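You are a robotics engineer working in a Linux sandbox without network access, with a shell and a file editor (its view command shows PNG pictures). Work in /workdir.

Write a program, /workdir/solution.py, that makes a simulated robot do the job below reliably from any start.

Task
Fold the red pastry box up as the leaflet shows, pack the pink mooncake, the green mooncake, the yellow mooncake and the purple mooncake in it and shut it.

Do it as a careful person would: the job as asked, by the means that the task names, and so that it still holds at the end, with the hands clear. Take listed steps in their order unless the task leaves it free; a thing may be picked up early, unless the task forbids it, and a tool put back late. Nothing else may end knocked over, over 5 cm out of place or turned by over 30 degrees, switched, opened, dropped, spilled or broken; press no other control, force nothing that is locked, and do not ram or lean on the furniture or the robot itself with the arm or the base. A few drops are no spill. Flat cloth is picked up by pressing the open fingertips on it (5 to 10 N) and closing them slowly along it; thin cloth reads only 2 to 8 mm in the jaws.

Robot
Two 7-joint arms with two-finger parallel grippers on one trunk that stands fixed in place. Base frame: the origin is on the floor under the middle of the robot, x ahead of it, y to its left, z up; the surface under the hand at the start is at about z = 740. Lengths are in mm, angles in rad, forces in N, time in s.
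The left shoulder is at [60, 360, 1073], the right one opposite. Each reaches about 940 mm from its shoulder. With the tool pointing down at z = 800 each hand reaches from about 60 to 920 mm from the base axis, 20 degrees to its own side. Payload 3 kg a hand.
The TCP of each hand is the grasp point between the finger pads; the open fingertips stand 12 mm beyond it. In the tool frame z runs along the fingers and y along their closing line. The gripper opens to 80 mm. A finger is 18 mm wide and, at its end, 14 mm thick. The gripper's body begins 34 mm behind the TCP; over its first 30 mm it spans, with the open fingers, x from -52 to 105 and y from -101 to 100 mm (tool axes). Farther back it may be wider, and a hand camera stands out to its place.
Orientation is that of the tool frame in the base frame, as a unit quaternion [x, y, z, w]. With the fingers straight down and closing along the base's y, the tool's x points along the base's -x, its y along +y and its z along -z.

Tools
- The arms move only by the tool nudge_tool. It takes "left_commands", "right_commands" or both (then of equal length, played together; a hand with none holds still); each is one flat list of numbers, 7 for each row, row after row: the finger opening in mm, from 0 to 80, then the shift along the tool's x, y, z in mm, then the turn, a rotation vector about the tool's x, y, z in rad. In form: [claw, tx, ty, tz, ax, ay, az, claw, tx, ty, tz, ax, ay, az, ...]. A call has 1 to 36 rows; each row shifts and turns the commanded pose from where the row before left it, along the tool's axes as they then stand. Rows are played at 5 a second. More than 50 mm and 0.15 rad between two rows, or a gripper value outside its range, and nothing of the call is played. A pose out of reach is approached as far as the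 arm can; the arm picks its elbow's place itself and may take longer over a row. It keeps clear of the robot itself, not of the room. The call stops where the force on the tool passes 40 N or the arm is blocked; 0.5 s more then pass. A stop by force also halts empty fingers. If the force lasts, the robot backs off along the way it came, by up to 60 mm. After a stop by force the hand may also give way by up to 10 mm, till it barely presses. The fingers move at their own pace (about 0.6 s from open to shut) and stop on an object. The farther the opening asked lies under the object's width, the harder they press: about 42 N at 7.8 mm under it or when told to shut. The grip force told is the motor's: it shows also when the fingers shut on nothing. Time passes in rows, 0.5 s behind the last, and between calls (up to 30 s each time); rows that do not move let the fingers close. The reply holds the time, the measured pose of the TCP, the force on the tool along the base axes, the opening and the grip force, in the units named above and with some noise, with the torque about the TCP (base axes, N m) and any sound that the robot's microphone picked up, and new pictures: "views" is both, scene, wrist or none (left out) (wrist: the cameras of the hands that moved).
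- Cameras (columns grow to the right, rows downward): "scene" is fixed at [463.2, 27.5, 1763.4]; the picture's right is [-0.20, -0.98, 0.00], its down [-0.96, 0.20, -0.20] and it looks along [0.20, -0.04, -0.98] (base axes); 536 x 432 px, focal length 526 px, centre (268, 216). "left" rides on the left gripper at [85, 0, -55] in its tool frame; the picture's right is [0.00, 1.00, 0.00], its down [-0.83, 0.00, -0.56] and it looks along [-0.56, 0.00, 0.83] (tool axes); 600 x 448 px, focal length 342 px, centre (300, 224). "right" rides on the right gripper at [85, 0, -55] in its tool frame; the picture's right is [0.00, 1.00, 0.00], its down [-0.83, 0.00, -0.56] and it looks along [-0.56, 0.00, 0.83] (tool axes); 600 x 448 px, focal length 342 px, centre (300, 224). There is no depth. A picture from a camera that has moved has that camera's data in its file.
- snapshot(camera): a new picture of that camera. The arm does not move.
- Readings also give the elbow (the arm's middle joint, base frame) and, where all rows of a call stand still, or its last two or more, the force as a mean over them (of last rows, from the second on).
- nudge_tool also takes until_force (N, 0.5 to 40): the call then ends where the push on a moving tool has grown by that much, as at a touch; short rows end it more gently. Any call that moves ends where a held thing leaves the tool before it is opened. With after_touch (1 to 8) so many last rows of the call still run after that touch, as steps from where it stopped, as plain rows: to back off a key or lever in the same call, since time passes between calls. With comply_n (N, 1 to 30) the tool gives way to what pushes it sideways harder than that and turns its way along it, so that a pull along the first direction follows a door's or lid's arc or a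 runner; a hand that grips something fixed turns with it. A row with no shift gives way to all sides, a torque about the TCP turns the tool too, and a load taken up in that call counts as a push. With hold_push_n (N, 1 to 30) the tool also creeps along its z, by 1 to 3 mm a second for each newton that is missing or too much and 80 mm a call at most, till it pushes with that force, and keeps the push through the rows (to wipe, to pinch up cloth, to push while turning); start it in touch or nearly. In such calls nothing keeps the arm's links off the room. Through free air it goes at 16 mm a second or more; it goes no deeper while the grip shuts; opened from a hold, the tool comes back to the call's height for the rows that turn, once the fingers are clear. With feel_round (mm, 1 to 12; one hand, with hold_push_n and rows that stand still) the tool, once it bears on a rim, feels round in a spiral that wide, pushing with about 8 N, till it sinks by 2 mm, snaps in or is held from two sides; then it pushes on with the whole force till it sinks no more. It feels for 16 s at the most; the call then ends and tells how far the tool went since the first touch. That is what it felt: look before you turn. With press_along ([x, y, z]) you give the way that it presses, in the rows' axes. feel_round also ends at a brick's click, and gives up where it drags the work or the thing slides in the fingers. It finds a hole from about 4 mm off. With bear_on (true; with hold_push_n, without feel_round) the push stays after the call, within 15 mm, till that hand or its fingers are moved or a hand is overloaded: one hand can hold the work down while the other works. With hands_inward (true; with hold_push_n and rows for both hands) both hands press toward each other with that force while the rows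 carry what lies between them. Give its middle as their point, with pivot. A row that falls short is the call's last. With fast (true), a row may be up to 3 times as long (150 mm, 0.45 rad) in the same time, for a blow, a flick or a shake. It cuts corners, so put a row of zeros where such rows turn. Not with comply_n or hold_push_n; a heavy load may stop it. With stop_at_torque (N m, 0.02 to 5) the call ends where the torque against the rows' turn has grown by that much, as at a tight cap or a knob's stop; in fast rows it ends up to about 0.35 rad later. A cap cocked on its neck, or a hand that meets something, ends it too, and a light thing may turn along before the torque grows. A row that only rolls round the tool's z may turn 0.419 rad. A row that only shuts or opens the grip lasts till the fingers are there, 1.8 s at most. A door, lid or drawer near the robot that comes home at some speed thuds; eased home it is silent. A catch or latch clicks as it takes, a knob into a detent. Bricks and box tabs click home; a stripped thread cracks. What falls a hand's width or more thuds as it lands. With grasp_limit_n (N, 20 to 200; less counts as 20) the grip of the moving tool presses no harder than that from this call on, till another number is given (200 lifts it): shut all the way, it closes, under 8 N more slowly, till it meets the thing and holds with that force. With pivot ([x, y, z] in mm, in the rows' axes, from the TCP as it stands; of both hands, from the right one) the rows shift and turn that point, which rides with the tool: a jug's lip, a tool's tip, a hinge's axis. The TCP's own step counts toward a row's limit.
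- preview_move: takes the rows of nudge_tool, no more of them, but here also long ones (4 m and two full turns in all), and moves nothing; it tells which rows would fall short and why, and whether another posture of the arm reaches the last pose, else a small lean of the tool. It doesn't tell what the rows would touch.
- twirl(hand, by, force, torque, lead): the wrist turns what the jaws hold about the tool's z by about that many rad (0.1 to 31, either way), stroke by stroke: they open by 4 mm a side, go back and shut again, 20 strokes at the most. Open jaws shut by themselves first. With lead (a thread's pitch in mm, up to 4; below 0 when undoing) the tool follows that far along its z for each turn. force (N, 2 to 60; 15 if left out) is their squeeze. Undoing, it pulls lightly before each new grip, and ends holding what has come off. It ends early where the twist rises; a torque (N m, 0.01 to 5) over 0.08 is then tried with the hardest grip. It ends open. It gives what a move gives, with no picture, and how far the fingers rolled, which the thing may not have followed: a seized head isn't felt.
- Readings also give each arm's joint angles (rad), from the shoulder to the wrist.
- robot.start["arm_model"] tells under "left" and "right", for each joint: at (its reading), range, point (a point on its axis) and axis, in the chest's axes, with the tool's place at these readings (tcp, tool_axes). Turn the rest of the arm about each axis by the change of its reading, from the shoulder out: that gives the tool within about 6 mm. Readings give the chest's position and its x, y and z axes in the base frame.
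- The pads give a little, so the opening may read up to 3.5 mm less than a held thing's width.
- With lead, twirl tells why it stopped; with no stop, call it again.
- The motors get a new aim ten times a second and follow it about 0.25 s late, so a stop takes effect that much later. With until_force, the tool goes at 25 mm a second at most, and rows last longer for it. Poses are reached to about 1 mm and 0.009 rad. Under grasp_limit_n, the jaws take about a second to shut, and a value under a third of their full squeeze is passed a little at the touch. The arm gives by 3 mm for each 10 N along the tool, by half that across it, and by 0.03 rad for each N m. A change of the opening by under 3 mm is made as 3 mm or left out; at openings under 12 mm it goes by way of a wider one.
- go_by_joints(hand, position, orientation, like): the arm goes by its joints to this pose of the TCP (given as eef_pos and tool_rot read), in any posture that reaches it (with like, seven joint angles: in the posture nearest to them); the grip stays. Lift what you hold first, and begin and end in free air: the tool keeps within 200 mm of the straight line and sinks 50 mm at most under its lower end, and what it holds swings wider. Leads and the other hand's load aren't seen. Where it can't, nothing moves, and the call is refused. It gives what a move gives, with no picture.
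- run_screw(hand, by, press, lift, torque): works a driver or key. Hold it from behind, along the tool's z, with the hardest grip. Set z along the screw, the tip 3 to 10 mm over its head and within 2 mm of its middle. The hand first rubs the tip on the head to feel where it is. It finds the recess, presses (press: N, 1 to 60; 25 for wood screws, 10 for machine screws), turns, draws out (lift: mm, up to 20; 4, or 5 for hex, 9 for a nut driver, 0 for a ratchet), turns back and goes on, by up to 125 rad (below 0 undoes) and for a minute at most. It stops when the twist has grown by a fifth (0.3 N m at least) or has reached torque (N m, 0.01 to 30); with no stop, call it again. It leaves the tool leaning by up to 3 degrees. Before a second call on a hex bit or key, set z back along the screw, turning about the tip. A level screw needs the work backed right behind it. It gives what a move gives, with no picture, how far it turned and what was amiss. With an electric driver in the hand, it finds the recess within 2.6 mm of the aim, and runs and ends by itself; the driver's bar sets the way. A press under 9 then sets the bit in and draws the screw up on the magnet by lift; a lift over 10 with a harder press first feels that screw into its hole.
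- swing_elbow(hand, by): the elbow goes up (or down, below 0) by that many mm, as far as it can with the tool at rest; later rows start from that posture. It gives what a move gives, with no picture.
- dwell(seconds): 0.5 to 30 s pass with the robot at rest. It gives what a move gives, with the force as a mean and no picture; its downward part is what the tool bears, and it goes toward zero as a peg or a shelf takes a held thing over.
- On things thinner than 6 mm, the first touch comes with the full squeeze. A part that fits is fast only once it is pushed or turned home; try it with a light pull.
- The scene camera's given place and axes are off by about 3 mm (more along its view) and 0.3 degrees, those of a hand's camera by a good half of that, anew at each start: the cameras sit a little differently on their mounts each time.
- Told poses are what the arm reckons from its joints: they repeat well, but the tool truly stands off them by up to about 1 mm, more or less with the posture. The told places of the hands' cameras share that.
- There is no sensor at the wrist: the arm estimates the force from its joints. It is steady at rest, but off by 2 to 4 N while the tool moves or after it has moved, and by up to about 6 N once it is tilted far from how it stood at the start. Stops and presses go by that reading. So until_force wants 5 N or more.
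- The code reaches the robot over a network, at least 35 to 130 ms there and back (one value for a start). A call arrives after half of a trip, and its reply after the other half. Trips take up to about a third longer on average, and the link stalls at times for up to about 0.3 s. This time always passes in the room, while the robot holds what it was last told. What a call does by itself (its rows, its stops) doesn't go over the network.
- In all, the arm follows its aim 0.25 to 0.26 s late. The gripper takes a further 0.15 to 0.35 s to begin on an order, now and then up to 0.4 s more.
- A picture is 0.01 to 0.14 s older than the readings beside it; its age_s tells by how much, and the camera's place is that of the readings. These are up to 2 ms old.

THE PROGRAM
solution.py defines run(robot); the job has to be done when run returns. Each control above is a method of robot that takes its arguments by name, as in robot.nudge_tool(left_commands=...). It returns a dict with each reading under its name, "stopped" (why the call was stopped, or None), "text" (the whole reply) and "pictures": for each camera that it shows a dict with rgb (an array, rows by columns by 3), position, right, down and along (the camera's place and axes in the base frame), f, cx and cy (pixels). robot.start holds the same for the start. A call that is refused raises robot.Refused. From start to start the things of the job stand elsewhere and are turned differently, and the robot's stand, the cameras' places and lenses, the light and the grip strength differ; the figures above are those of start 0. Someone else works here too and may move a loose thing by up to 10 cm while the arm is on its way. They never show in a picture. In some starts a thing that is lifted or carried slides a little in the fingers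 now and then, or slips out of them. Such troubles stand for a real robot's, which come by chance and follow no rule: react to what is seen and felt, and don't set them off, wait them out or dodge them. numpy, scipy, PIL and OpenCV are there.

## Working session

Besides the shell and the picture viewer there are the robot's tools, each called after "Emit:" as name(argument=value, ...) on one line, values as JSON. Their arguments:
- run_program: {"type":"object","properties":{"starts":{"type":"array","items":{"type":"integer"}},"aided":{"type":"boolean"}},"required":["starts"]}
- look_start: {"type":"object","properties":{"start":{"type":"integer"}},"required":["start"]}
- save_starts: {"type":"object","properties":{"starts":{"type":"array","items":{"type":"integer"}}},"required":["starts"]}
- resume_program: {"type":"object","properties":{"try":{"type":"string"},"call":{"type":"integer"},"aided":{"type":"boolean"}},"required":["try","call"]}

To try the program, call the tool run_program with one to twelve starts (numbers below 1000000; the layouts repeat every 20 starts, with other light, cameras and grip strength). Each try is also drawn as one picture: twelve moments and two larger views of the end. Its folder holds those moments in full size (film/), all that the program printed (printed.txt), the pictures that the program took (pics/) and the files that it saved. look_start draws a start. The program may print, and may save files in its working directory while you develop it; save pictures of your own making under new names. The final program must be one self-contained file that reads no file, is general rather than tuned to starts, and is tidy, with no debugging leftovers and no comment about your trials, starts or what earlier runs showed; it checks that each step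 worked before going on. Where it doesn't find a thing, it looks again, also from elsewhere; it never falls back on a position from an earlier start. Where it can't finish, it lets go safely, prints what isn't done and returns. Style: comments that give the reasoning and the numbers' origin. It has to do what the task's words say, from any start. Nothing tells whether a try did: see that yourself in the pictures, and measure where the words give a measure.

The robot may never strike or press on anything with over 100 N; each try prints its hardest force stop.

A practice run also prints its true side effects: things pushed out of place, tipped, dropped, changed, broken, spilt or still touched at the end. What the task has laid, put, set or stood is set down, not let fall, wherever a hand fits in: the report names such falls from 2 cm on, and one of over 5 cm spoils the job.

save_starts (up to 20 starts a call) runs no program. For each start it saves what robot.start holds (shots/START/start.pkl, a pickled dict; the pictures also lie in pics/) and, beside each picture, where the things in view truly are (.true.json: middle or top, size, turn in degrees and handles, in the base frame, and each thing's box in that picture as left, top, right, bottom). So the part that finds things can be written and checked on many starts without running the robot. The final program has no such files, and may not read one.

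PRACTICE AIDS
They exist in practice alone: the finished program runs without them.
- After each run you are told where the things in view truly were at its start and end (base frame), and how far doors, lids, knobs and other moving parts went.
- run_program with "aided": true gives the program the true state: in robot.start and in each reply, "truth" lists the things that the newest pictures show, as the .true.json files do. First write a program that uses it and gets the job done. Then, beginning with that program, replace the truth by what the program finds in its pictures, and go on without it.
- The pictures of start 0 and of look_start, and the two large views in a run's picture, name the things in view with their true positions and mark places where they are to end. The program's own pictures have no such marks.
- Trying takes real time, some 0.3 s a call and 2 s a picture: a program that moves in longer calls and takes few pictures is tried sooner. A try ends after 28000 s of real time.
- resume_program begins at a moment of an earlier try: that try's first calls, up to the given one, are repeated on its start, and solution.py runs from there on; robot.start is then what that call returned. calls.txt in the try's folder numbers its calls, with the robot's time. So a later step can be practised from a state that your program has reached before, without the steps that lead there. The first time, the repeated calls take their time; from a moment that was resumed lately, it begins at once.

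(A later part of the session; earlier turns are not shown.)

```bash
cd /workdir && cat src/b_vision.py
```

```text
# -------------------------------------------------------------------------------------- seeing

# Colours as (ln R/G, ln G/B), which shade and exposure leave alone.  A camera's cast shifts all
# of them by up to 0.07; the nearest two lie 0.23 apart.
COLOURS = {"card": (1.04, 0.22), "board": (0.18, 0.32), "table": (0.31, 0.51), "grey": (0.05, 0.07),
           "pink": (0.50, 0.02), "green": (-0.10, 0.61), "yellow": (0.24, 0.90),
           "purple": (0.32, -0.28)}
CARD_EDGE = 0.57  # ln R/G of a pixel that is half card and half board
# A camera's "mount" says how it is off: its place (mm) and its axes (rad) as it sees them, and
# the x and y by which its arm's reckoning is off.  The spreads are from the robot's description.
MOUNT_SPREAD = {"scene": [3, 3, 6] + [0.005] * 3 + [0.01] * 2,
                **dict.fromkeys(HANDS, [1.7] * 3 + [0.003] * 3 + [0.7] * 2)}


class View:
    """A picture with its camera and the colours of its pixels."""

    def __init__(self, camera, picture, mount):
        self.camera, self.mount = camera, mount
        self.eye = np.array(picture["position"], float)
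        self.axes = np.array([picture[k] for k in ("right", "down", "along")], float)
        self.f = picture["f"]
        self.centre = np.array([picture["cx"], picture["cy"]]) - 0.5
        rgb = cv2.GaussianBlur(np.asarray(picture["rgb"], np.float32), (0, 0), 0.7)
        log = np.log(rgb + 2)
        self.chroma = log[..., :2] - log[..., 1:]
        off = np.stack([np.linalg.norm(self.chroma - np.float32(c), axis=2)
                        for c in COLOURS.values()])
        # Very dark pixels have no colour to speak of.
        self.kind = np.where(rgb.max(axis=2) > 28, off.argmin(axis=0), list(COLOURS).index("grey"))
        self.size = self.kind.shape

    def shows(self, *colours):
        return np.isin(self.kind, [list(COLOURS).index(c) for c in colours])

    def project(self, points, mount=None):
        mount = self.mount if mount is None else mount
        q = (np.asarray(points) - self.eye - [*mount[6:], 0]) @ self.axes.T
        q = q + mount[:3] + np.cross(mount[3:6], q)
        return self.centre + self.f * q[..., :2] / np.maximum(q[..., 2:], 15)

    def at_height(self, pixels, z):
        """The points at height z that these pixels show."""
        q = (np.asarray(pixels, float) - self.centre) / self.f
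        q = np.concatenate([q, np.ones_like(q[..., :1])], axis=-1)
        rays = (q - np.cross(self.mount[3:6], q)) @ self.axes
        eye = self.eye + [*self.mount[6:], 0] - self.mount[:3] @ self.axes
        return eye + rays * (z - eye[2]) / np.minimum(rays[..., 2:], -1e-3)

    def silhouette(self, bodies):
        mask = np.zeros(self.size, np.uint8)
        for points in bodies:
            hull = cv2.convexHull(np.round(self.project(points) * 8).astype(np.int32))
            cv2.fillConvexPoly(mask, hull, 1, shift=3)
        return mask


def sample(image, pixels):
    """The image's values at these pixels (rows by columns by 2); 0 outside it."""
    pixels = np.asarray(pixels, np.float32)
    return cv2.remap(np.asarray(image, np.float32), pixels[..., 0], pixels[..., 1], cv2.INTER_LINEAR)


def ground(middle, half, cell):
    """A square grid of points on the board's plane; its rows run along x."""
    steps = np.arange(-half, half + 1) * cell
    x, y = np.meshgrid(middle[0] + steps, middle[1] + steps, indexing="ij")
    return np.dstack([x, y, np.full_like(x, BOARD_Z)])


def best_match(maps, templates, headings, grid):
    """The place and heading where the templates agree best with the maps, and how well."""
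    best = (-np.inf,)
    for heading in headings:
        shapes = templates(heading)
        score = sum(cv2.matchTemplate(m, t, cv2.TM_CCORR) for m, t in zip(maps, shapes))
        if score.max() > best[0]:
            row, column = np.unravel_index(score.argmax(), score.shape)
            half = len(shapes[0]) // 2
            best = (score.max(), *grid[row + half, column + half, :2], heading)
    return best[1:]


def search_box(views, guess, shift, headings):
    """The box's rough place, up to `shift` from the guess, by its shadow on the board's plane."""
    cell, half = 4.0, 100
    grid = ground(guess.origin, half + int(shift / cell), cell)
    maps = [sample(1.0 * v.shows("card") - v.shows("board", "table"), v.project(grid))
            for v in views]

    def templates(heading):
        corners = Box(*guess.place[:2], heading, guess.angles).corners()
        shadows = []
        for view in views:
            shadow = np.zeros((2 * half + 1,) * 2, np.float32)
            for c in corners:
                cast = view.eye + (c - view.eye) * (BOARD_Z - view.eye[2]) / (c[:, 2:] - view.eye[2])
                cells = (cast - guess.origin)[:, 1::-1] / cell + half
                cv2.fillConvexPoly(shadow, cv2.convexHull(np.round(cells).astype(np.int32)), 1)
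            shadows.append(shadow)
        return shadows

    return Box(*best_match(maps, templates, headings, grid), guess.angles)


def outline_points(view, box):
    """Points every 5 mm along the red silhouette, each a share of the way between two corners.

    The card's cut edges are brown, so of each panel only the face toward the camera counts.
    """
    corners, faces, first = box.corners(), [], 0
    for points in corners:
        count = len(points) // 2
        upper = (view.eye - points[0]) @ (points[count] - points[0]) > 0
        faces.append(first + upper * count + np.arange(count))
        first += 2 * count
    every = np.vstack(corners)
    pixels = view.project(every)
    ends, shares, normals = [], [], []
    for face in faces:
        hull = face[cv2.convexHull(np.float32(pixels[face]), returnPoints=False)[:, 0]]
        for a, b in zip(hull, np.roll(hull, 1)):
            count = int(np.linalg.norm(every[a] - every[b]) / 5)
            along = pixels[b] - pixels[a]
            if count and np.linalg.norm(along) > 3:
                normal = unit([along[1], -along[0]])
                outward = pixels[a] + pixels[b] - 2 * pixels[face].mean(axis=0)
                ends += [(a, b)] * count
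                shares += list((np.arange(count) + 0.5) / count)
                normals += [normal if normal @ outward >= 0 else -normal] * count
    ends, shares, normals = np.array(ends), np.array(shares)[:, None], np.array(normals)
    pixels = view.project(every[ends[:, 0]] * (1 - shares) + every[ends[:, 1]] * shares)
    beside = pixels[:, None] + normals[:, None] * np.array([2.0, 4.5])[:, None]
    free = (sample(1 - view.silhouette(every[face] for face in faces), beside) > 0.9).all(axis=1)
    return ends[free], shares[free], normals[free], pixels[free]


def card_edges(view, pixels, normals, reach):
    """How far along its normal each pixel is from where card gives way to wood; else nan."""
    steps = np.arange(-reach - 3, reach + 3.5, 0.5)
    lines = pixels[:, None] + normals[:, None] * steps[:, None]
    red = sample(view.chroma[..., 0], lines) - CARD_EDGE
    wood = sample(view.shows("board", "table"), lines) > 0.5
    a, b = red[:, 6:-7], red[:, 7:-6]
    edge = (a > 0) & (b <= 0) & (red[:, 2:-11] > 0.1) & wood[:, 13:]
    offsets = np.where(edge, steps[6:-7] + 0.5 * a / np.maximum(a - b, 1e-6), np.inf)
    nearest = offsets[np.arange(len(pixels)), np.abs(offsets).argmin(axis=1)]
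    return np.where(np.isfinite(nearest), nearest, np.nan)


def fit_box(views, box, creases=(), calibrate=False):
    """Fit the box's silhouette to the card's edges in the pictures.

    The box's place and the named creases are free; with `calibrate` so are the cameras' mounts,
    which the views share with all later ones.  Returns the box and the number of edge points
    that agree with it.
    """
    mounts = {v.camera: v.mount for v in views} if calibrate else {}
    count = 3 + len(creases)
    start = np.concatenate([box.place, [box.angles[c] for c in creases], np.zeros(8 * len(mounts))])
    spread = np.concatenate([[50, 50, 20], [8] * len(creases), *[MOUNT_SPREAD[c] for c in mounts]])

    def unpack(x):
        return (Box(*x[:3], {**box.angles, **dict(zip(creases, x[3:count]))}),
                dict(zip(mounts, x[count:].reshape(-1, 8))))

    def predicted(x, found):
        model, own = unpack(x)
        every = np.vstack(model.corners())
        return np.concatenate([
            (view.project(every[ends[:, 0]] * (1 - shares) + every[ends[:, 1]] * shares,
                          own.get(view.camera)) * normals).sum(axis=1)
            for view, ends, shares, normals in found])

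    x, agreeing = start.copy(), 0
    for reach in (14, 12, 9, 6, 4, 3, 3):
        found, misses = [], []
        for view in views:
            ends, shares, normals, pixels = outline_points(view, unpack(x)[0])
            if len(pixels):
                offsets = card_edges(view, pixels, normals, reach)
                seen = ~np.isnan(offsets)
                found.append((view, ends[seen], shares[seen], normals[seen]))
                misses += list(offsets[seen])
        if len(misses) < 30:
            return box, 0
        misses, now = np.array(misses), predicted(x, found)
        slopes = np.column_stack([(predicted(x + nudge, found) - now) * 100
                                  for nudge in np.diag(spread / 100)])
        # Neighbouring points share their errors, so each counts as if it were good to 1.5 pixels.
        weights = 1 / (1 + (misses / (reach / 3)) ** 2) / 1.5 ** 2
        x = x + spread * np.linalg.solve(slopes.T * weights @ slopes + np.eye(len(x)),
                                         slopes.T @ (weights * misses) - (x - start) / spread)
        for camera, mount in unpack(x)[1].items():
            mounts[camera][:] = mount
        agreeing = int((np.abs(misses) < 1.5).sum())
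    return unpack(x)[0], agreeing


def likeliest_angle(views, box, crease):
    """The crease's angle whose silhouette covers most card and least wood."""
    maps = [1.0 * v.shows("card") - v.shows("board", "table") for v in views]
    angles = np.arange(-70 if crease.endswith(" ear") else 0, 125, 4)
    scores = np.array([sum((v.silhouette(box.folded({crease: a}).corners()) * m).sum()
                           for v, m in zip(views, maps)) for a in angles])
    # Among angles that the pictures can't tell apart, the one nearest to the model's is taken.
    return float(angles[np.argmax(scores - 3 * np.abs(angles - box.angles[crease]))])


def find_board(views, box):
    """The board: the pale oblong on the orange table, somewhere under the blank."""
    cell, half = 3.0, 150
    grid = ground(box.point(0, 70), half + 50, cell)
    pale = np.zeros(grid.shape[:2], np.float32)
    for view in views:
        pixels = view.project(grid)
        wood = sample(view.shows("board", "table"), pixels) > 0.99
        if wood.sum() > 2000:
            # Parting the two woods in each picture by itself takes its colour cast out.
            tint = sample(view.chroma.sum(axis=2), pixels)
            level = np.mean(np.percentile(tint[wood], [8, 70]))
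            pale += wood * np.clip((level - tint) / 0.08, -1, 1)

    def templates(heading):
        frame = Frame(*box.point(0, 70)[:2], heading)
        out = (np.abs(frame.local(ground(frame.origin, half, cell))[..., :2]) - BOARD_HALF).max(axis=2)
        return [np.float32(np.clip(-out / cell, -1, 1) * (np.abs(out) < 20))]

    heading = box.place[2]
    for turns in (np.arange(-36, 37, 2), np.arange(-2, 2.1, 0.4)):
        x, y, heading = best_match([pale], templates, heading + turns, grid)
    return Frame(x, y, heading)


def find_leaflet(views, board):
    """The middle of the leaflet's foot: the sheet hides the table that shows all round it."""
    heights, along = np.arange(15, 170, 30), np.arange(-180, 181, 40)
    sheet, table = [], []
    for inset, points in ((-7, sheet), (7, table)):
        points += [(h * LEAFLET_SLOPE, s * (LEAFLET_HALF + inset), h) for h in heights for s in (-1, 1)]
        points += [(-inset * LEAFLET_SLOPE, v, 7) if inset < 0 else (-inset, v, 0) for v in along]
    probes = np.array(sheet + table) + [0, 0, TABLE_Z - BOARD_Z]
    u, v = np.meshgrid(BOARD_HALF[0] + np.arange(10, 160, 4), np.arange(-300, 301, 5))
    feet = board.origin + u.reshape(-1, 1) * board.u + v.reshape(-1, 1) * board.v
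    best = (-np.inf,)
    for heading in board.place[2] + np.arange(-20, 21, 2):
        points, score = feet[:, None] + probes @ Frame(0, 0, heading).axes, 0
        for view in views:
            pixels = view.project(points)
            orange = sample(cv2.blur(np.float32(view.shows("table")), (5, 5)), pixels)
            other = sample(cv2.blur(np.float32(~view.shows("table")), (5, 5)), pixels)
            score = score + (orange[:, len(sheet):] * other[:, :len(sheet)]).sum(axis=1)
        if score.max() > best[0]:
            best = (score.max(), *feet[score.argmax(), :2], heading)
    if best[0] < len(sheet) / 2:  # not seen: keep as far from it as if it stood at the board's edge
        return Frame(*board.point(BOARD_HALF[0] + 25, 0)[:2], board.place[2])
    return Frame(*best[1:])


def cake_seat(board, place):
    """How a cake rests at this place: the height of its middle, and the axis it tips about.

    One whose middle is beyond the board's edge leans from that edge down to the table.
    """
    local = board.local(place)[:2]
    beyond = np.abs(local) - BOARD_HALF
    edge = beyond.argmax()
    height = np.interp(beyond[edge], [0, 20, 26, 30], [0, -4, -5, TABLE_Z - BOARD_Z])
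    tips = -6 < beyond[edge] < 30
    return BOARD_Z + CAKE_HEIGHT / 2 + height, board.axes[1 - edge] if tips else None


def cake_silhouette(view, middle, up=Z):
    ring = np.arange(0, 360, 15)
    across = unit(np.cross(up, [0.6, 0.8, 0.0]))
    rim = CAKE_RADIUS * (np.outer(cos(ring), across) + np.outer(sin(ring), np.cross(up, across)))
    return view.project(np.vstack([middle + rim + up * s * CAKE_HEIGHT / 2 for s in (-1, 1)]))


def find_cake(view, colour, board, leaflet, height_at):
    """Where this picture shows the cake's middle and what share of it is in sight; else None."""
    mask = cv2.morphologyEx(view.shows(colour).astype(np.uint8), cv2.MORPH_OPEN, np.ones((3, 3)))
    # The leaflet's drawings have pink in them.
    sheet = np.array([leaflet.point(h * LEAFLET_SLOPE, v, h + TABLE_Z - BOARD_Z)
                      for h in np.linspace(22, LEAFLET_HEIGHT, 6)
                      for v in np.linspace(-LEAFLET_HALF, LEAFLET_HALF, 12)])
    sheet = sheet[(sheet - view.eye) @ view.axes[2] > 30]
    if len(sheet) > 2:
        mask &= 1 - view.silhouette([sheet])
    best = None
    for contour in cv2.findContours(mask, cv2.RETR_EXTERNAL, cv2.CHAIN_APPROX_SIMPLE)[0]:
        if cv2.contourArea(contour) < 60:
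            continue
        seen = cv2.moments(cv2.convexHull(contour))
        target = np.array([seen["m10"], seen["m01"]]) / seen["m00"]
        middle, aim = view.at_height(target, BOARD_Z + CAKE_HEIGHT / 2), target
        if (np.abs(board.local(middle)[:2]) - BOARD_HALF).max() > 220:
            continue
        # In perspective a silhouette's centroid lies a little off the middle's picture.
        for _ in range(3):
            middle = view.at_height(aim, height_at(middle))
            due = cv2.moments(cv2.convexHull(np.float32(cake_silhouette(view, middle))))
            aim = aim + target - np.array([due["m10"], due["m01"]]) / due["m00"]
        share = (cv2.contourArea(contour) + cv2.arcLength(contour, True) / 2) / due["m00"]
        if 0.3 < share < 1.4 and (best is None or abs(share - 1) < abs(best[1] - 1)):
            best = middle, share
    return best
```

```bash
cd /workdir && cat src/d_plan.py; W=200 ./st 092_start120 5 90 | grep -v "feel_edge"
```

```text
# ------------------------------------------------------------------------------------ planning

LONGEST_STRETCH = 690.0  # 29 short of the straight arm, so that it can still press and follow
CAKE_OPEN = 64.0         # 8 to spare on each side of a cake


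def hand_points(pose, spacing=10.0):
    """Points all over the hand at this pose."""
    side = pose.w / 2 + FINGER
    # Each part's bounds in the tool's x and y, and over the fingertips; the fingers widen upward.
    parts = [(-9, 9, side - FINGER, side + 4, 0, 16), (-9, 9, side - FINGER, side + 13, 16, 46),
             (-31, 31, 0, 101, 46, 110), (-52, 0, 0, 45, 57, 200), (0, 113, 0, 30, 59, 95)]
    points = []
    for part in parts:
        x, y, h = np.meshgrid(*[np.linspace(a, b, int((b - a) / spacing) + 2)
                                for a, b in zip(part[::2], part[1::2])])
        points += [np.column_stack([x.ravel(), s * y.ravel(), TIP - h.ravel()]) for s in (-1, 1)]
    return pose.p + np.vstack(points) @ pose.R.T


def card_points(box, lowest=-np.inf):
    """Points along the edges of all panels and across them, in the box's frame."""
    share = np.linspace(0, 1, 24)[:, None, None, None]
    points = np.vstack([(c[:, None] * share + c * (1 - share)).reshape(-1, 3)
                        for c in box.shape().values()])
    return np.unique(np.round(points[points[:, 2] > lowest] / 2) * 2, axis=0)


def leaflet_gap(leaflet, points):
    """How far the points stay in front of the leaflet, beside it or over it."""
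    u, v, z = np.moveaxis(leaflet.local(points), -1, 0)
    height = z + BOARD_Z - TABLE_Z
    return np.maximum.reduce([(height * LEAFLET_SLOPE - u) / np.hypot(1, LEAFLET_SLOPE),
                              np.abs(v) - LEAFLET_HALF, height - LEAFLET_HEIGHT])


def plan_place(box, board, leaflet, cakes, poses, on_board, may_turn):
    """Where to slide the box so that the hands can take these poses; None if it may stay.

    The hands must reach them and keep off the cakes and the leaflet, the points `on_board` must
    lie 12 inside the board's edge, which would catch a fingertip, and the card must pass all cakes
    on its way.  The answer is a shift (u + iv) of the box's origin and a turn (rad) about it.
    """
    square = np.angle(complex(board.u @ box.u, board.u @ box.v))
    turns = [0, square / 2, *(square + np.radians(np.arange(-12, 13, 4)))] if may_turn else [0]
    du, dv, turn = [a.ravel() for a in np.meshgrid(np.arange(-120, 81, 4), np.arange(-150, 151, 10), turns)]
    shift = du + 1j * dv

    def placed(points):
        points = np.asarray(points, float)
        flat = shift[:, None] + np.exp(1j * turn[:, None]) * (points @ [1, 1j, 0])
        return box.origin + np.dstack([flat.real, flat.imag, points[:, 2] + 0 * flat.real]) @ box.axes

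    def cake_gaps(points, share):
        """The gaps between these points, carried that share of the way, and each cake."""
        flat = (box.local(cakes) @ [1, 1j, 0] - share * shift[:, None]) * np.exp(-1j * share * turn[:, None])
        return cKDTree(points[:, :2]).query(np.dstack([flat.real, flat.imag]))[0] - CAKE_RADIUS

    def inside(points):
        return (BOARD_HALF - np.abs(board.local(placed(points))[..., :2])).min(axis=2)

    # Each column of `spare` is how much room is left over for one demand.
    spare = [inside([(u, v, 0) for u in (-70, 70) for v in (-END_V, FLAP_V)])]
    if on_board:
        spare.append(inside([(u, v, 0) for u, v in on_board]) - 12)
    card = low = card_points(box)
    for hand, pose in poses:
        tcp, wrist = np.moveaxis(placed(box.local([pose.p, pose.p - pose.R[:, 2]])), 1, 0)
        spare.append(LONGEST_STRETCH - stretch(hand, tcp, tcp - wrist)[:, None])
        corners = box.local(hand_points(pose, np.inf))
        spare.append(leaflet_gap(leaflet, placed(corners)).min(axis=1, keepdims=True) - 8)
        points = box.local(hand_points(pose))
        # A cake that leans on the board's edge stands 30 high.
        low = np.vstack([low, points[points[:, 2] < 31]])
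    if len(cakes):
        spare.append(cake_gaps(low, 1) - 5)
        at_first = np.minimum(cake_gaps(card, 0), 6)
        passing = np.min([cake_gaps(card, k / 8) for k in range(1, 8)], axis=0) - at_first
        spare.append(np.where(passing < -1, 3 * passing, np.inf))
    spare = np.hstack(spare)
    lack = np.maximum(-spare, 0).sum(axis=1)
    stay = np.argmin(np.abs(shift) + np.abs(turn))
    # A slide ends a few mm off, so a place with 6 to spare is worth some way; so is lying square.
    best = np.argmin(10 * lack + np.maximum(6 - spare, 0).sum(axis=1) + 0.05 * np.abs(shift)
                     + 10 * np.abs(turn - square))
    return (shift[best], turn[best]) if lack[best] < lack[stay] - 1 else None


def plan_grasp(hand, cake, axis, box, leaflet, others):
    """The pose over the cake's middle that keeps the hand farthest from all else, and its merit.

    A cake that tips about `axis` has upright sides only where that axis comes out.
    """
    card = cKDTree(box.origin + card_points(box, lowest=5) @ box.axes)
    base = 0 if axis is None else np.degrees(np.arctan2(axis[1], axis[0])) + 90
    best = (-np.inf, None)
    for turn in range(0, 360, 10):
        R = pointing_down([cos(base + turn), sin(base + turn), 0])
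        pose = Pose(cake + TIP * Z, R, CAKE_OPEN)
        points = hand_points(pose)
        gaps = [card.query(points)[0].min() - 2, leaflet_gap(leaflet, points).min() - 4, 10]
        for other in others:
            gaps.append(np.maximum(np.linalg.norm((points - other)[:, :2], axis=1) - CAKE_RADIUS,
                                   points[:, 2] - other[2] - 20).min())
        merit = (min(gaps) - max(abs(twist(hand, pose)) - 150, 0) - abs(twist(hand, pose)) / 100
                 - max(stretch(hand, pose.p, -Z) - LONGEST_STRETCH, 0)
                 - (0 if axis is None else 25 * abs(sin(turn))))
        best = max(best, (merit, pose), key=lambda pair: pair[0])
    return best


/workdir/runs/092_start120
STEP 5 the front wall call 121
122 travel<overview:634 t274 l e0,0,0 F-1,-1,1 r e0,0,0 F-2,-1,-1 | 
FIT moved 2.0 err -0.1,-0.7,0.2 
PLAN None lack 0.0 []
125 travel<front_wall:634 t281 l e1,1,-1 F1,0,0 r e0,-1,-1 F0,0,0 | rBE=81
126 pinch<front_wall:656 t283 l e0,0,0 F1,0,0 w2.9/19.9 | rS=90 box=608,-57,751,1,t0
127 front_wall:1113 t284 l e1,1,4 F-1,2,8 w2.9/20.1 | 
FIT moved 2.0 err -1.9,0.8,0.4 front wall 2(0) wall top -2(-0)
134 lift<front_wall:1106 t302 (l e3,3,5 F0,8,8 r e0,-3,0 F-2,-7,0 | IW=3 WT=3 FW=3 box=609,-55,750,1,t0
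135 front_wall:1121 t302 (l e2,2,4 F0,3,8 r e0,1,0 F0,0,-1 | IW=1 WT=1
141 lift<front_wall:1106 t319 (l e2,2,4 F0,4,9 r e-1,-1,0 F0,-2,0 | IW=8 WT=9 FW=65 rFE=88 lFE=85
143 front_wall:1130 t322 (l e2,2,4 F1,4,8 r e0,-1,1 F1,-5,2 | IW=11 WT=70 FW=91 rFE=95 lFE=98
144 front_wall:1132 t325 (l e2,1,4 F0,4,8 r e-2,0,2 F0,0,4 | IW=46 WT=97 rFE=92 lFE=92 lS=90
145 front_wall:1134 t328 (l e1,0,4 F1,2,8 r e-1,1,1 F1,3,2 w19.7/19.8 | IW=80 WT=84 rFE=90 lFE=90
146 pinch<front_wall:656 t329 (l e1,0,4 F1,2,8 r e-1,1,1 F0,2,2 w19.1/19.3 | IW=82 box=609,-59,750,1,t0
147 pinch<front_wall:656 t330 (l e1,0,4 F1,2,8 r e-1,1,1 F0,2,2 w18.8/17.9 | WT=82
148 pinch<front_wall:656 t331 (l e1,0,4 F1,2,8 r e-1,0,1 F0,2,2 w18.6/17.7 | IW=86
149 pinch<front_wall:656 t332 (l e1,0,4 F1,2,8 r e-1,0,1 F0,2,2 w18.3/16.7 | 
150 pinch<front_wall:656 t334 (l e1,0,4 F1,2,8 r e-1,0,1 F0,1,2 w18.3/16.9 | IW=88 WT=79
151 pinch<front_wall:656 t335 (l e1,0,4 F1,2,8 r e-1,0,1 F0,1,2 w18.0/16.5 | 
152 pinch<front_wall:656 t336 (l e1,0,4 F1,2,8 r e-1,0,1 F0,1,2 w17.7/15.6 | 
153 pinch<front_wall:656 t338 (l e1,0,4 F1,2,8 r e-1,0,2 F0,-1,2 w16.2/15.9 | IW=95 WT=74
PRINT the front wall: the jaws did not get hold of the card
154 let_go:1509 t340 l e0,0,0 F0,1,0 | IW=109 WT=71 box=609,-55,751,2,t0
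155 let_go:1510 t342 l e0,0,1 F0,2,-3 | 
156 let_go:1509 t344 r e0,0,1 F0,-1,-1 | box=607,-56,751,2,t0
157 let_go:1510 t346 r e0,-1,0 F-1,-1,-1 | 
158 travel<overview:634 t350 l e1,0,0 F0,-2,-1 r e-1,0,0 F-1,0,-2 | 
FIT moved 1.8 err 0.1,-1.4,0.2 
PLAN None lack 0.0 []
161 travel<front_wall:634 t357 l e1,2,-1 F-1,0,-1 r e0,-1,0 F0,-1,0 | 
162 pinch<front_wall:656 t359 l e0,0,0 F0,0,0 w2.9/19.1 | 
163 front_wall:1113 t360 l e1,1,4 F-1,4,6 w2.9/18.9 | 
FIT moved 1.6 err 0.8,0.5,0.1 front wall 128(90) wall top 20(70)
165 travel<front_wall:634 t365 r e0,0,0 F0,0,0 | box=608,-58,750,2,t0
167 front_wall:1130 t370 r e0,0,-1 F0,-1,0 | 
168 front_wall:1132 t373 r e0,1,0 F-1,0,0 | 
169 front_wall:1134 t376 r e1,0,0 F0,0,-1 w11.9/1.9 stopped in row 9 (right hand)=the held thing left the tool| IW=107 box=609,-56,751,2,t0
170 front_wall:1134 t376 r e0,0,1 F1,1,-1 w11.9/2.0 | 
171 pinch<front_wall:656 t378 r e0,0,1 F0,-1,-1 w9.3/20.0 | IW=110
172 unpinch<front_wall:664 t379 l e0,0,0 F1,3,-2 w2.9/18.8 | 
173 unpinch<front_wall:665 t380 l e0,0,0 F1,1,-1 | box=607,-55,751,2,t0
174 unpinch<front_wall:666 t382 l e0,0,0 F1,2,-4 | 
175 pinch<seat_tabs:656 t383 r e0,0,1 F0,1,-1 w9.3/20.2 | 
176 bear_down<seat_tabs:1154 t384 r e0,0,7 F-4,-1,13 w9.3/20.3 | 
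177 bear_down<seat_tabs:1154 t385 r e1,0,8 F-5,-2,16 w9.3/19.4 | 
178 bear_down<seat_tabs:1154 t386 r e1,0,9 F-6,-2,19 w9.3/19.7 | IW=107 WT=73
179 bear_down<seat_tabs:1154 t387 r e0,0,10 F-8,-2,21 w9.3/20.5 | IW=103 WT=78
180 bear_down<seat_tabs:1154 t388 r e0,0,11 F-8,-3,24 w9.3/20.3 heard=click, click | IW=100 WT=80
181 bear_down<seat_tabs:1154 t388 r e1,0,12 F-8,-4,24 w9.3/20.7 | 
182 bear_down<seat_tabs:1154 t389 r e1,0,13 F-7,-3,24 w9.3/19.8 | 
183 bear_down<seat_tabs:1154 t390 r e1,0,13 F-7,-3,25 w9.3/20.3 | 
184 bear_down<seat_tabs:1154 t391 r e1,0,14 F-8,-3,28 w9.3/20.3 | 
185 bear_down<seat_tabs:1157 t393 r e-1,-1,0 F0,0,-2 w9.3/20.1 | box=606,-56,754,2,t1
186 seat_tabs<front_wall:1165 t394 r e-1,-1,0 F0,0,-2 | box=606,-56,751,2,t0
187 bear_down<seat_tabs:1154 t396 r e0,0,3 F-1,0,3 | 
188 bear_down<seat_tabs:1154 t396 r e1,0,4 F-1,0,7 | IW=98
189 bear_down<seat_tabs:1154 t397 r e1,0,6 F-3,-1,9 | 
190 bear_down<seat_tabs:1154 t398 r e0,1,7 F-4,-1,13 | 
191 bear_down<seat_tabs:1154 t399 r e0,1,8 F-5,-2,15 | IW=92 WT=87
192 bear_down<seat_tabs:1154 t400 r e1,1,9 F-7,-2,18 | IW=90 WT=89
193 bear_down<seat_tabs:1154 t400 r e1,1,11 F-8,-2,21 | 
194 bear_down<seat_tabs:1154 t401 r e1,1,12 F-10,-3,25 | 
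195 bear_down<seat_tabs:1154 t402 r e1,1,14 F-8,-2,26 | 
196 bear_down<seat_tabs:1157 t404 r e0,0,0 F0,-1,-1 | 
197 seat_tabs<front_wall:1169 t405 r e0,0,0 F0,-1,-1 | 
198 seat_tabs<front_wall:1170 t406 r e0,0,0 F0,0,0 | 
199 travel<look:634 t411 l e0,0,0 F-1,0,0 r e-1,-1,-1 F0,1,-2 | 
FIT moved 2.6 err -0.3,-0.3,0.1 front wall 90(90)
```

```bash
cd /workdir && for r in runs/092_* runs/09[01]_* runs/08[5-9]_*; do [ -f $r/log.txt ] || continue; n=$(grep -n "unpinch<front_wall" $r/log.txt | head -1 | cut -d: -f1); [ -n "$n" ] || continue; echo $r; sed -n "$((n-5)),$((n-1))p" $r/log.txt | sed 's/(. e[^F]*F[^ ]* //; s/t[0-9]* //; s/box=.*//' | cut -c1-130; done
```

```text
runs/092_start120
167 front_wall:1130 r e0,0,-1 F0,-1,0 | 
168 front_wall:1132 r e0,1,0 F-1,0,0 | 
169 front_wall:1134 r e1,0,0 F0,0,-1 w11.9/1.9 stopped in row 9 (right hand)=the held thing left the tool; the commanded pose is n
170 front_wall:1134 r e0,0,1 F1,1,-1 w11.9/2.0 | 
171 pinch<front_wall:656 r e0,0,1 F0,-1,-1 w9.3/20.0 | IW=110
runs/092_start123
137 front_wall:1130 l e-1,1,0 F1,4,2 | IW=11 FW=91 rFE=98 lFE=95
138 front_wall:1132 l e-1,0,1 F2,-2,4 w40.3/0.6 | IW=50 rFE=92 lFE=91 rS=90 pu=751,-278,759,t20
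139 front_wall:1134 l e1,-1,2 F1,-5,4 w16.5/15.6 | IW=94 rFE=90 
140 pinch<front_wall:656 l e1,1,2 F2,-3,4 w13.0/17.5 | IW=104
141 pinch<front_wall:656 l e0,2,2 F0,3,6 w9.3/18.2 | IW=109
runs/092_start126
152 front_wall:1126 right | 
153 front_wall:1130 r e0,1,0 F0,-2,4 | IW=10 WT=74 FW=91 rFE=94 lFE=97 lS=87
154 front_wall:1132 r e-1,2,1 F-2,2,3 w40.2/0.6 | IW=48 WT=98 rFE=91 lFE=92 lS=90
155 front_wall:1134 r e0,1,1 F-2,0,4 w14.8/11.2 | IW=101 WT=71 lFE=90 
156 pinch<front_wall:656 r e0,-1,1 F-3,-3,4 w9.2/20.7 | IW=109
runs/092_start130
146 front_wall:1126 left | 
147 front_wall:1130 l e0,1,2 F2,4,5 | IW=11 WT=71 FW=91 rFE=98 lFE=93
148 front_wall:1132 l e0,0,1 F1,-1,5 w40.1/0.6 | IW=48 WT=98 rFE=92 lFE=90 rS=90
149 front_wall:1134 l e0,0,2 F1,-2,4 w13.4/7.5 | IW=103 WT=71 rFE=90 
150 pinch<front_wall:656 l e0,2,2 F1,0,4 w9.3/17.3 | IW=110
runs/092_start132
136 front_wall:1130 l e0,1,1 F0,5,2 | IW=11 FW=91 rFE=98 lFE=95
137 front_wall:1132 l e0,-1,1 F1,0,2 w40.3/0.6 | IW=49 rFE=92 lFE=91 rS=90
138 front_wall:1134 l e1,0,1 F1,-2,4 w15.4/13.7 | IW=97 rFE=90 
139 pinch<front_wall:656 l e0,1,1 F0,2,3 w12.5/17.3 | IW=105
140 pinch<front_wall:656 l e0,2,1 F-1,4,3 w9.3/19.2 | IW=109
runs/092_start133
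144 front_wall:1130 l e0,3,2 F1,4,2 | IW=11 WT=70 FW=91 rFE=97 lFE=95
145 front_wall:1132 l e0,0,2 F0,-2,3 w40.3/0.8 | IW=48 WT=98 rFE=92 lFE=91 rS=90
146 front_wall:1134 l e1,0,2 F0,-2,5 w14.8/19.8 | IW=98 WT=74 rFE=90 
147 pinch<front_wall:656 l e1,0,2 F0,-1,5 w14.1/18.4 | 
148 pinch<front_wall:656 l e0,2,3 F0,1,5 w10.4/13.1 | IW=109 WT=70
runs/092_start134
161 front_wall:1130 l e1,1,1 F-1,4,3 | IW=11 WT=72 FW=91 rFE=96 lFE=93 rS=87
162 front_wall:1132 l e0,0,1 F-1,-1,4 w40.1/0.6 | IW=46 WT=98 rFE=92 lFE=90 rS=91
163 front_wall:1134 l e1,-1,2 F-1,-1,3 w15.4/18.3 | IW=97 WT=74 rFE=90 
164 pinch<front_wall:656 l e1,-1,2 F-1,-1,4 w15.2/17.6 | 
165 pinch<front_wall:656 l e1,2,2 F-2,4,4 w9.3/17.2 | IW=110 WT=70
runs/092_start137
146 front_wall:1126 left | 
147 front_wall:1130 l e1,0,1 F0,3,2 | IW=10 WT=73 FW=91 rFE=96 lFE=92
148 front_wall:1132 l e1,-1,1 F0,-1,5 | IW=47 WT=98 rFE=92 lFE=90 rS=91
149 front_wall:1134 l e1,-1,2 F1,-2,5 w13.9/16.2 | IW=101 WT=71 rFE=90
150 pinch<front_wall:656 l e1,1,2 F-1,1,8 w9.4/15.9 | IW=110
```

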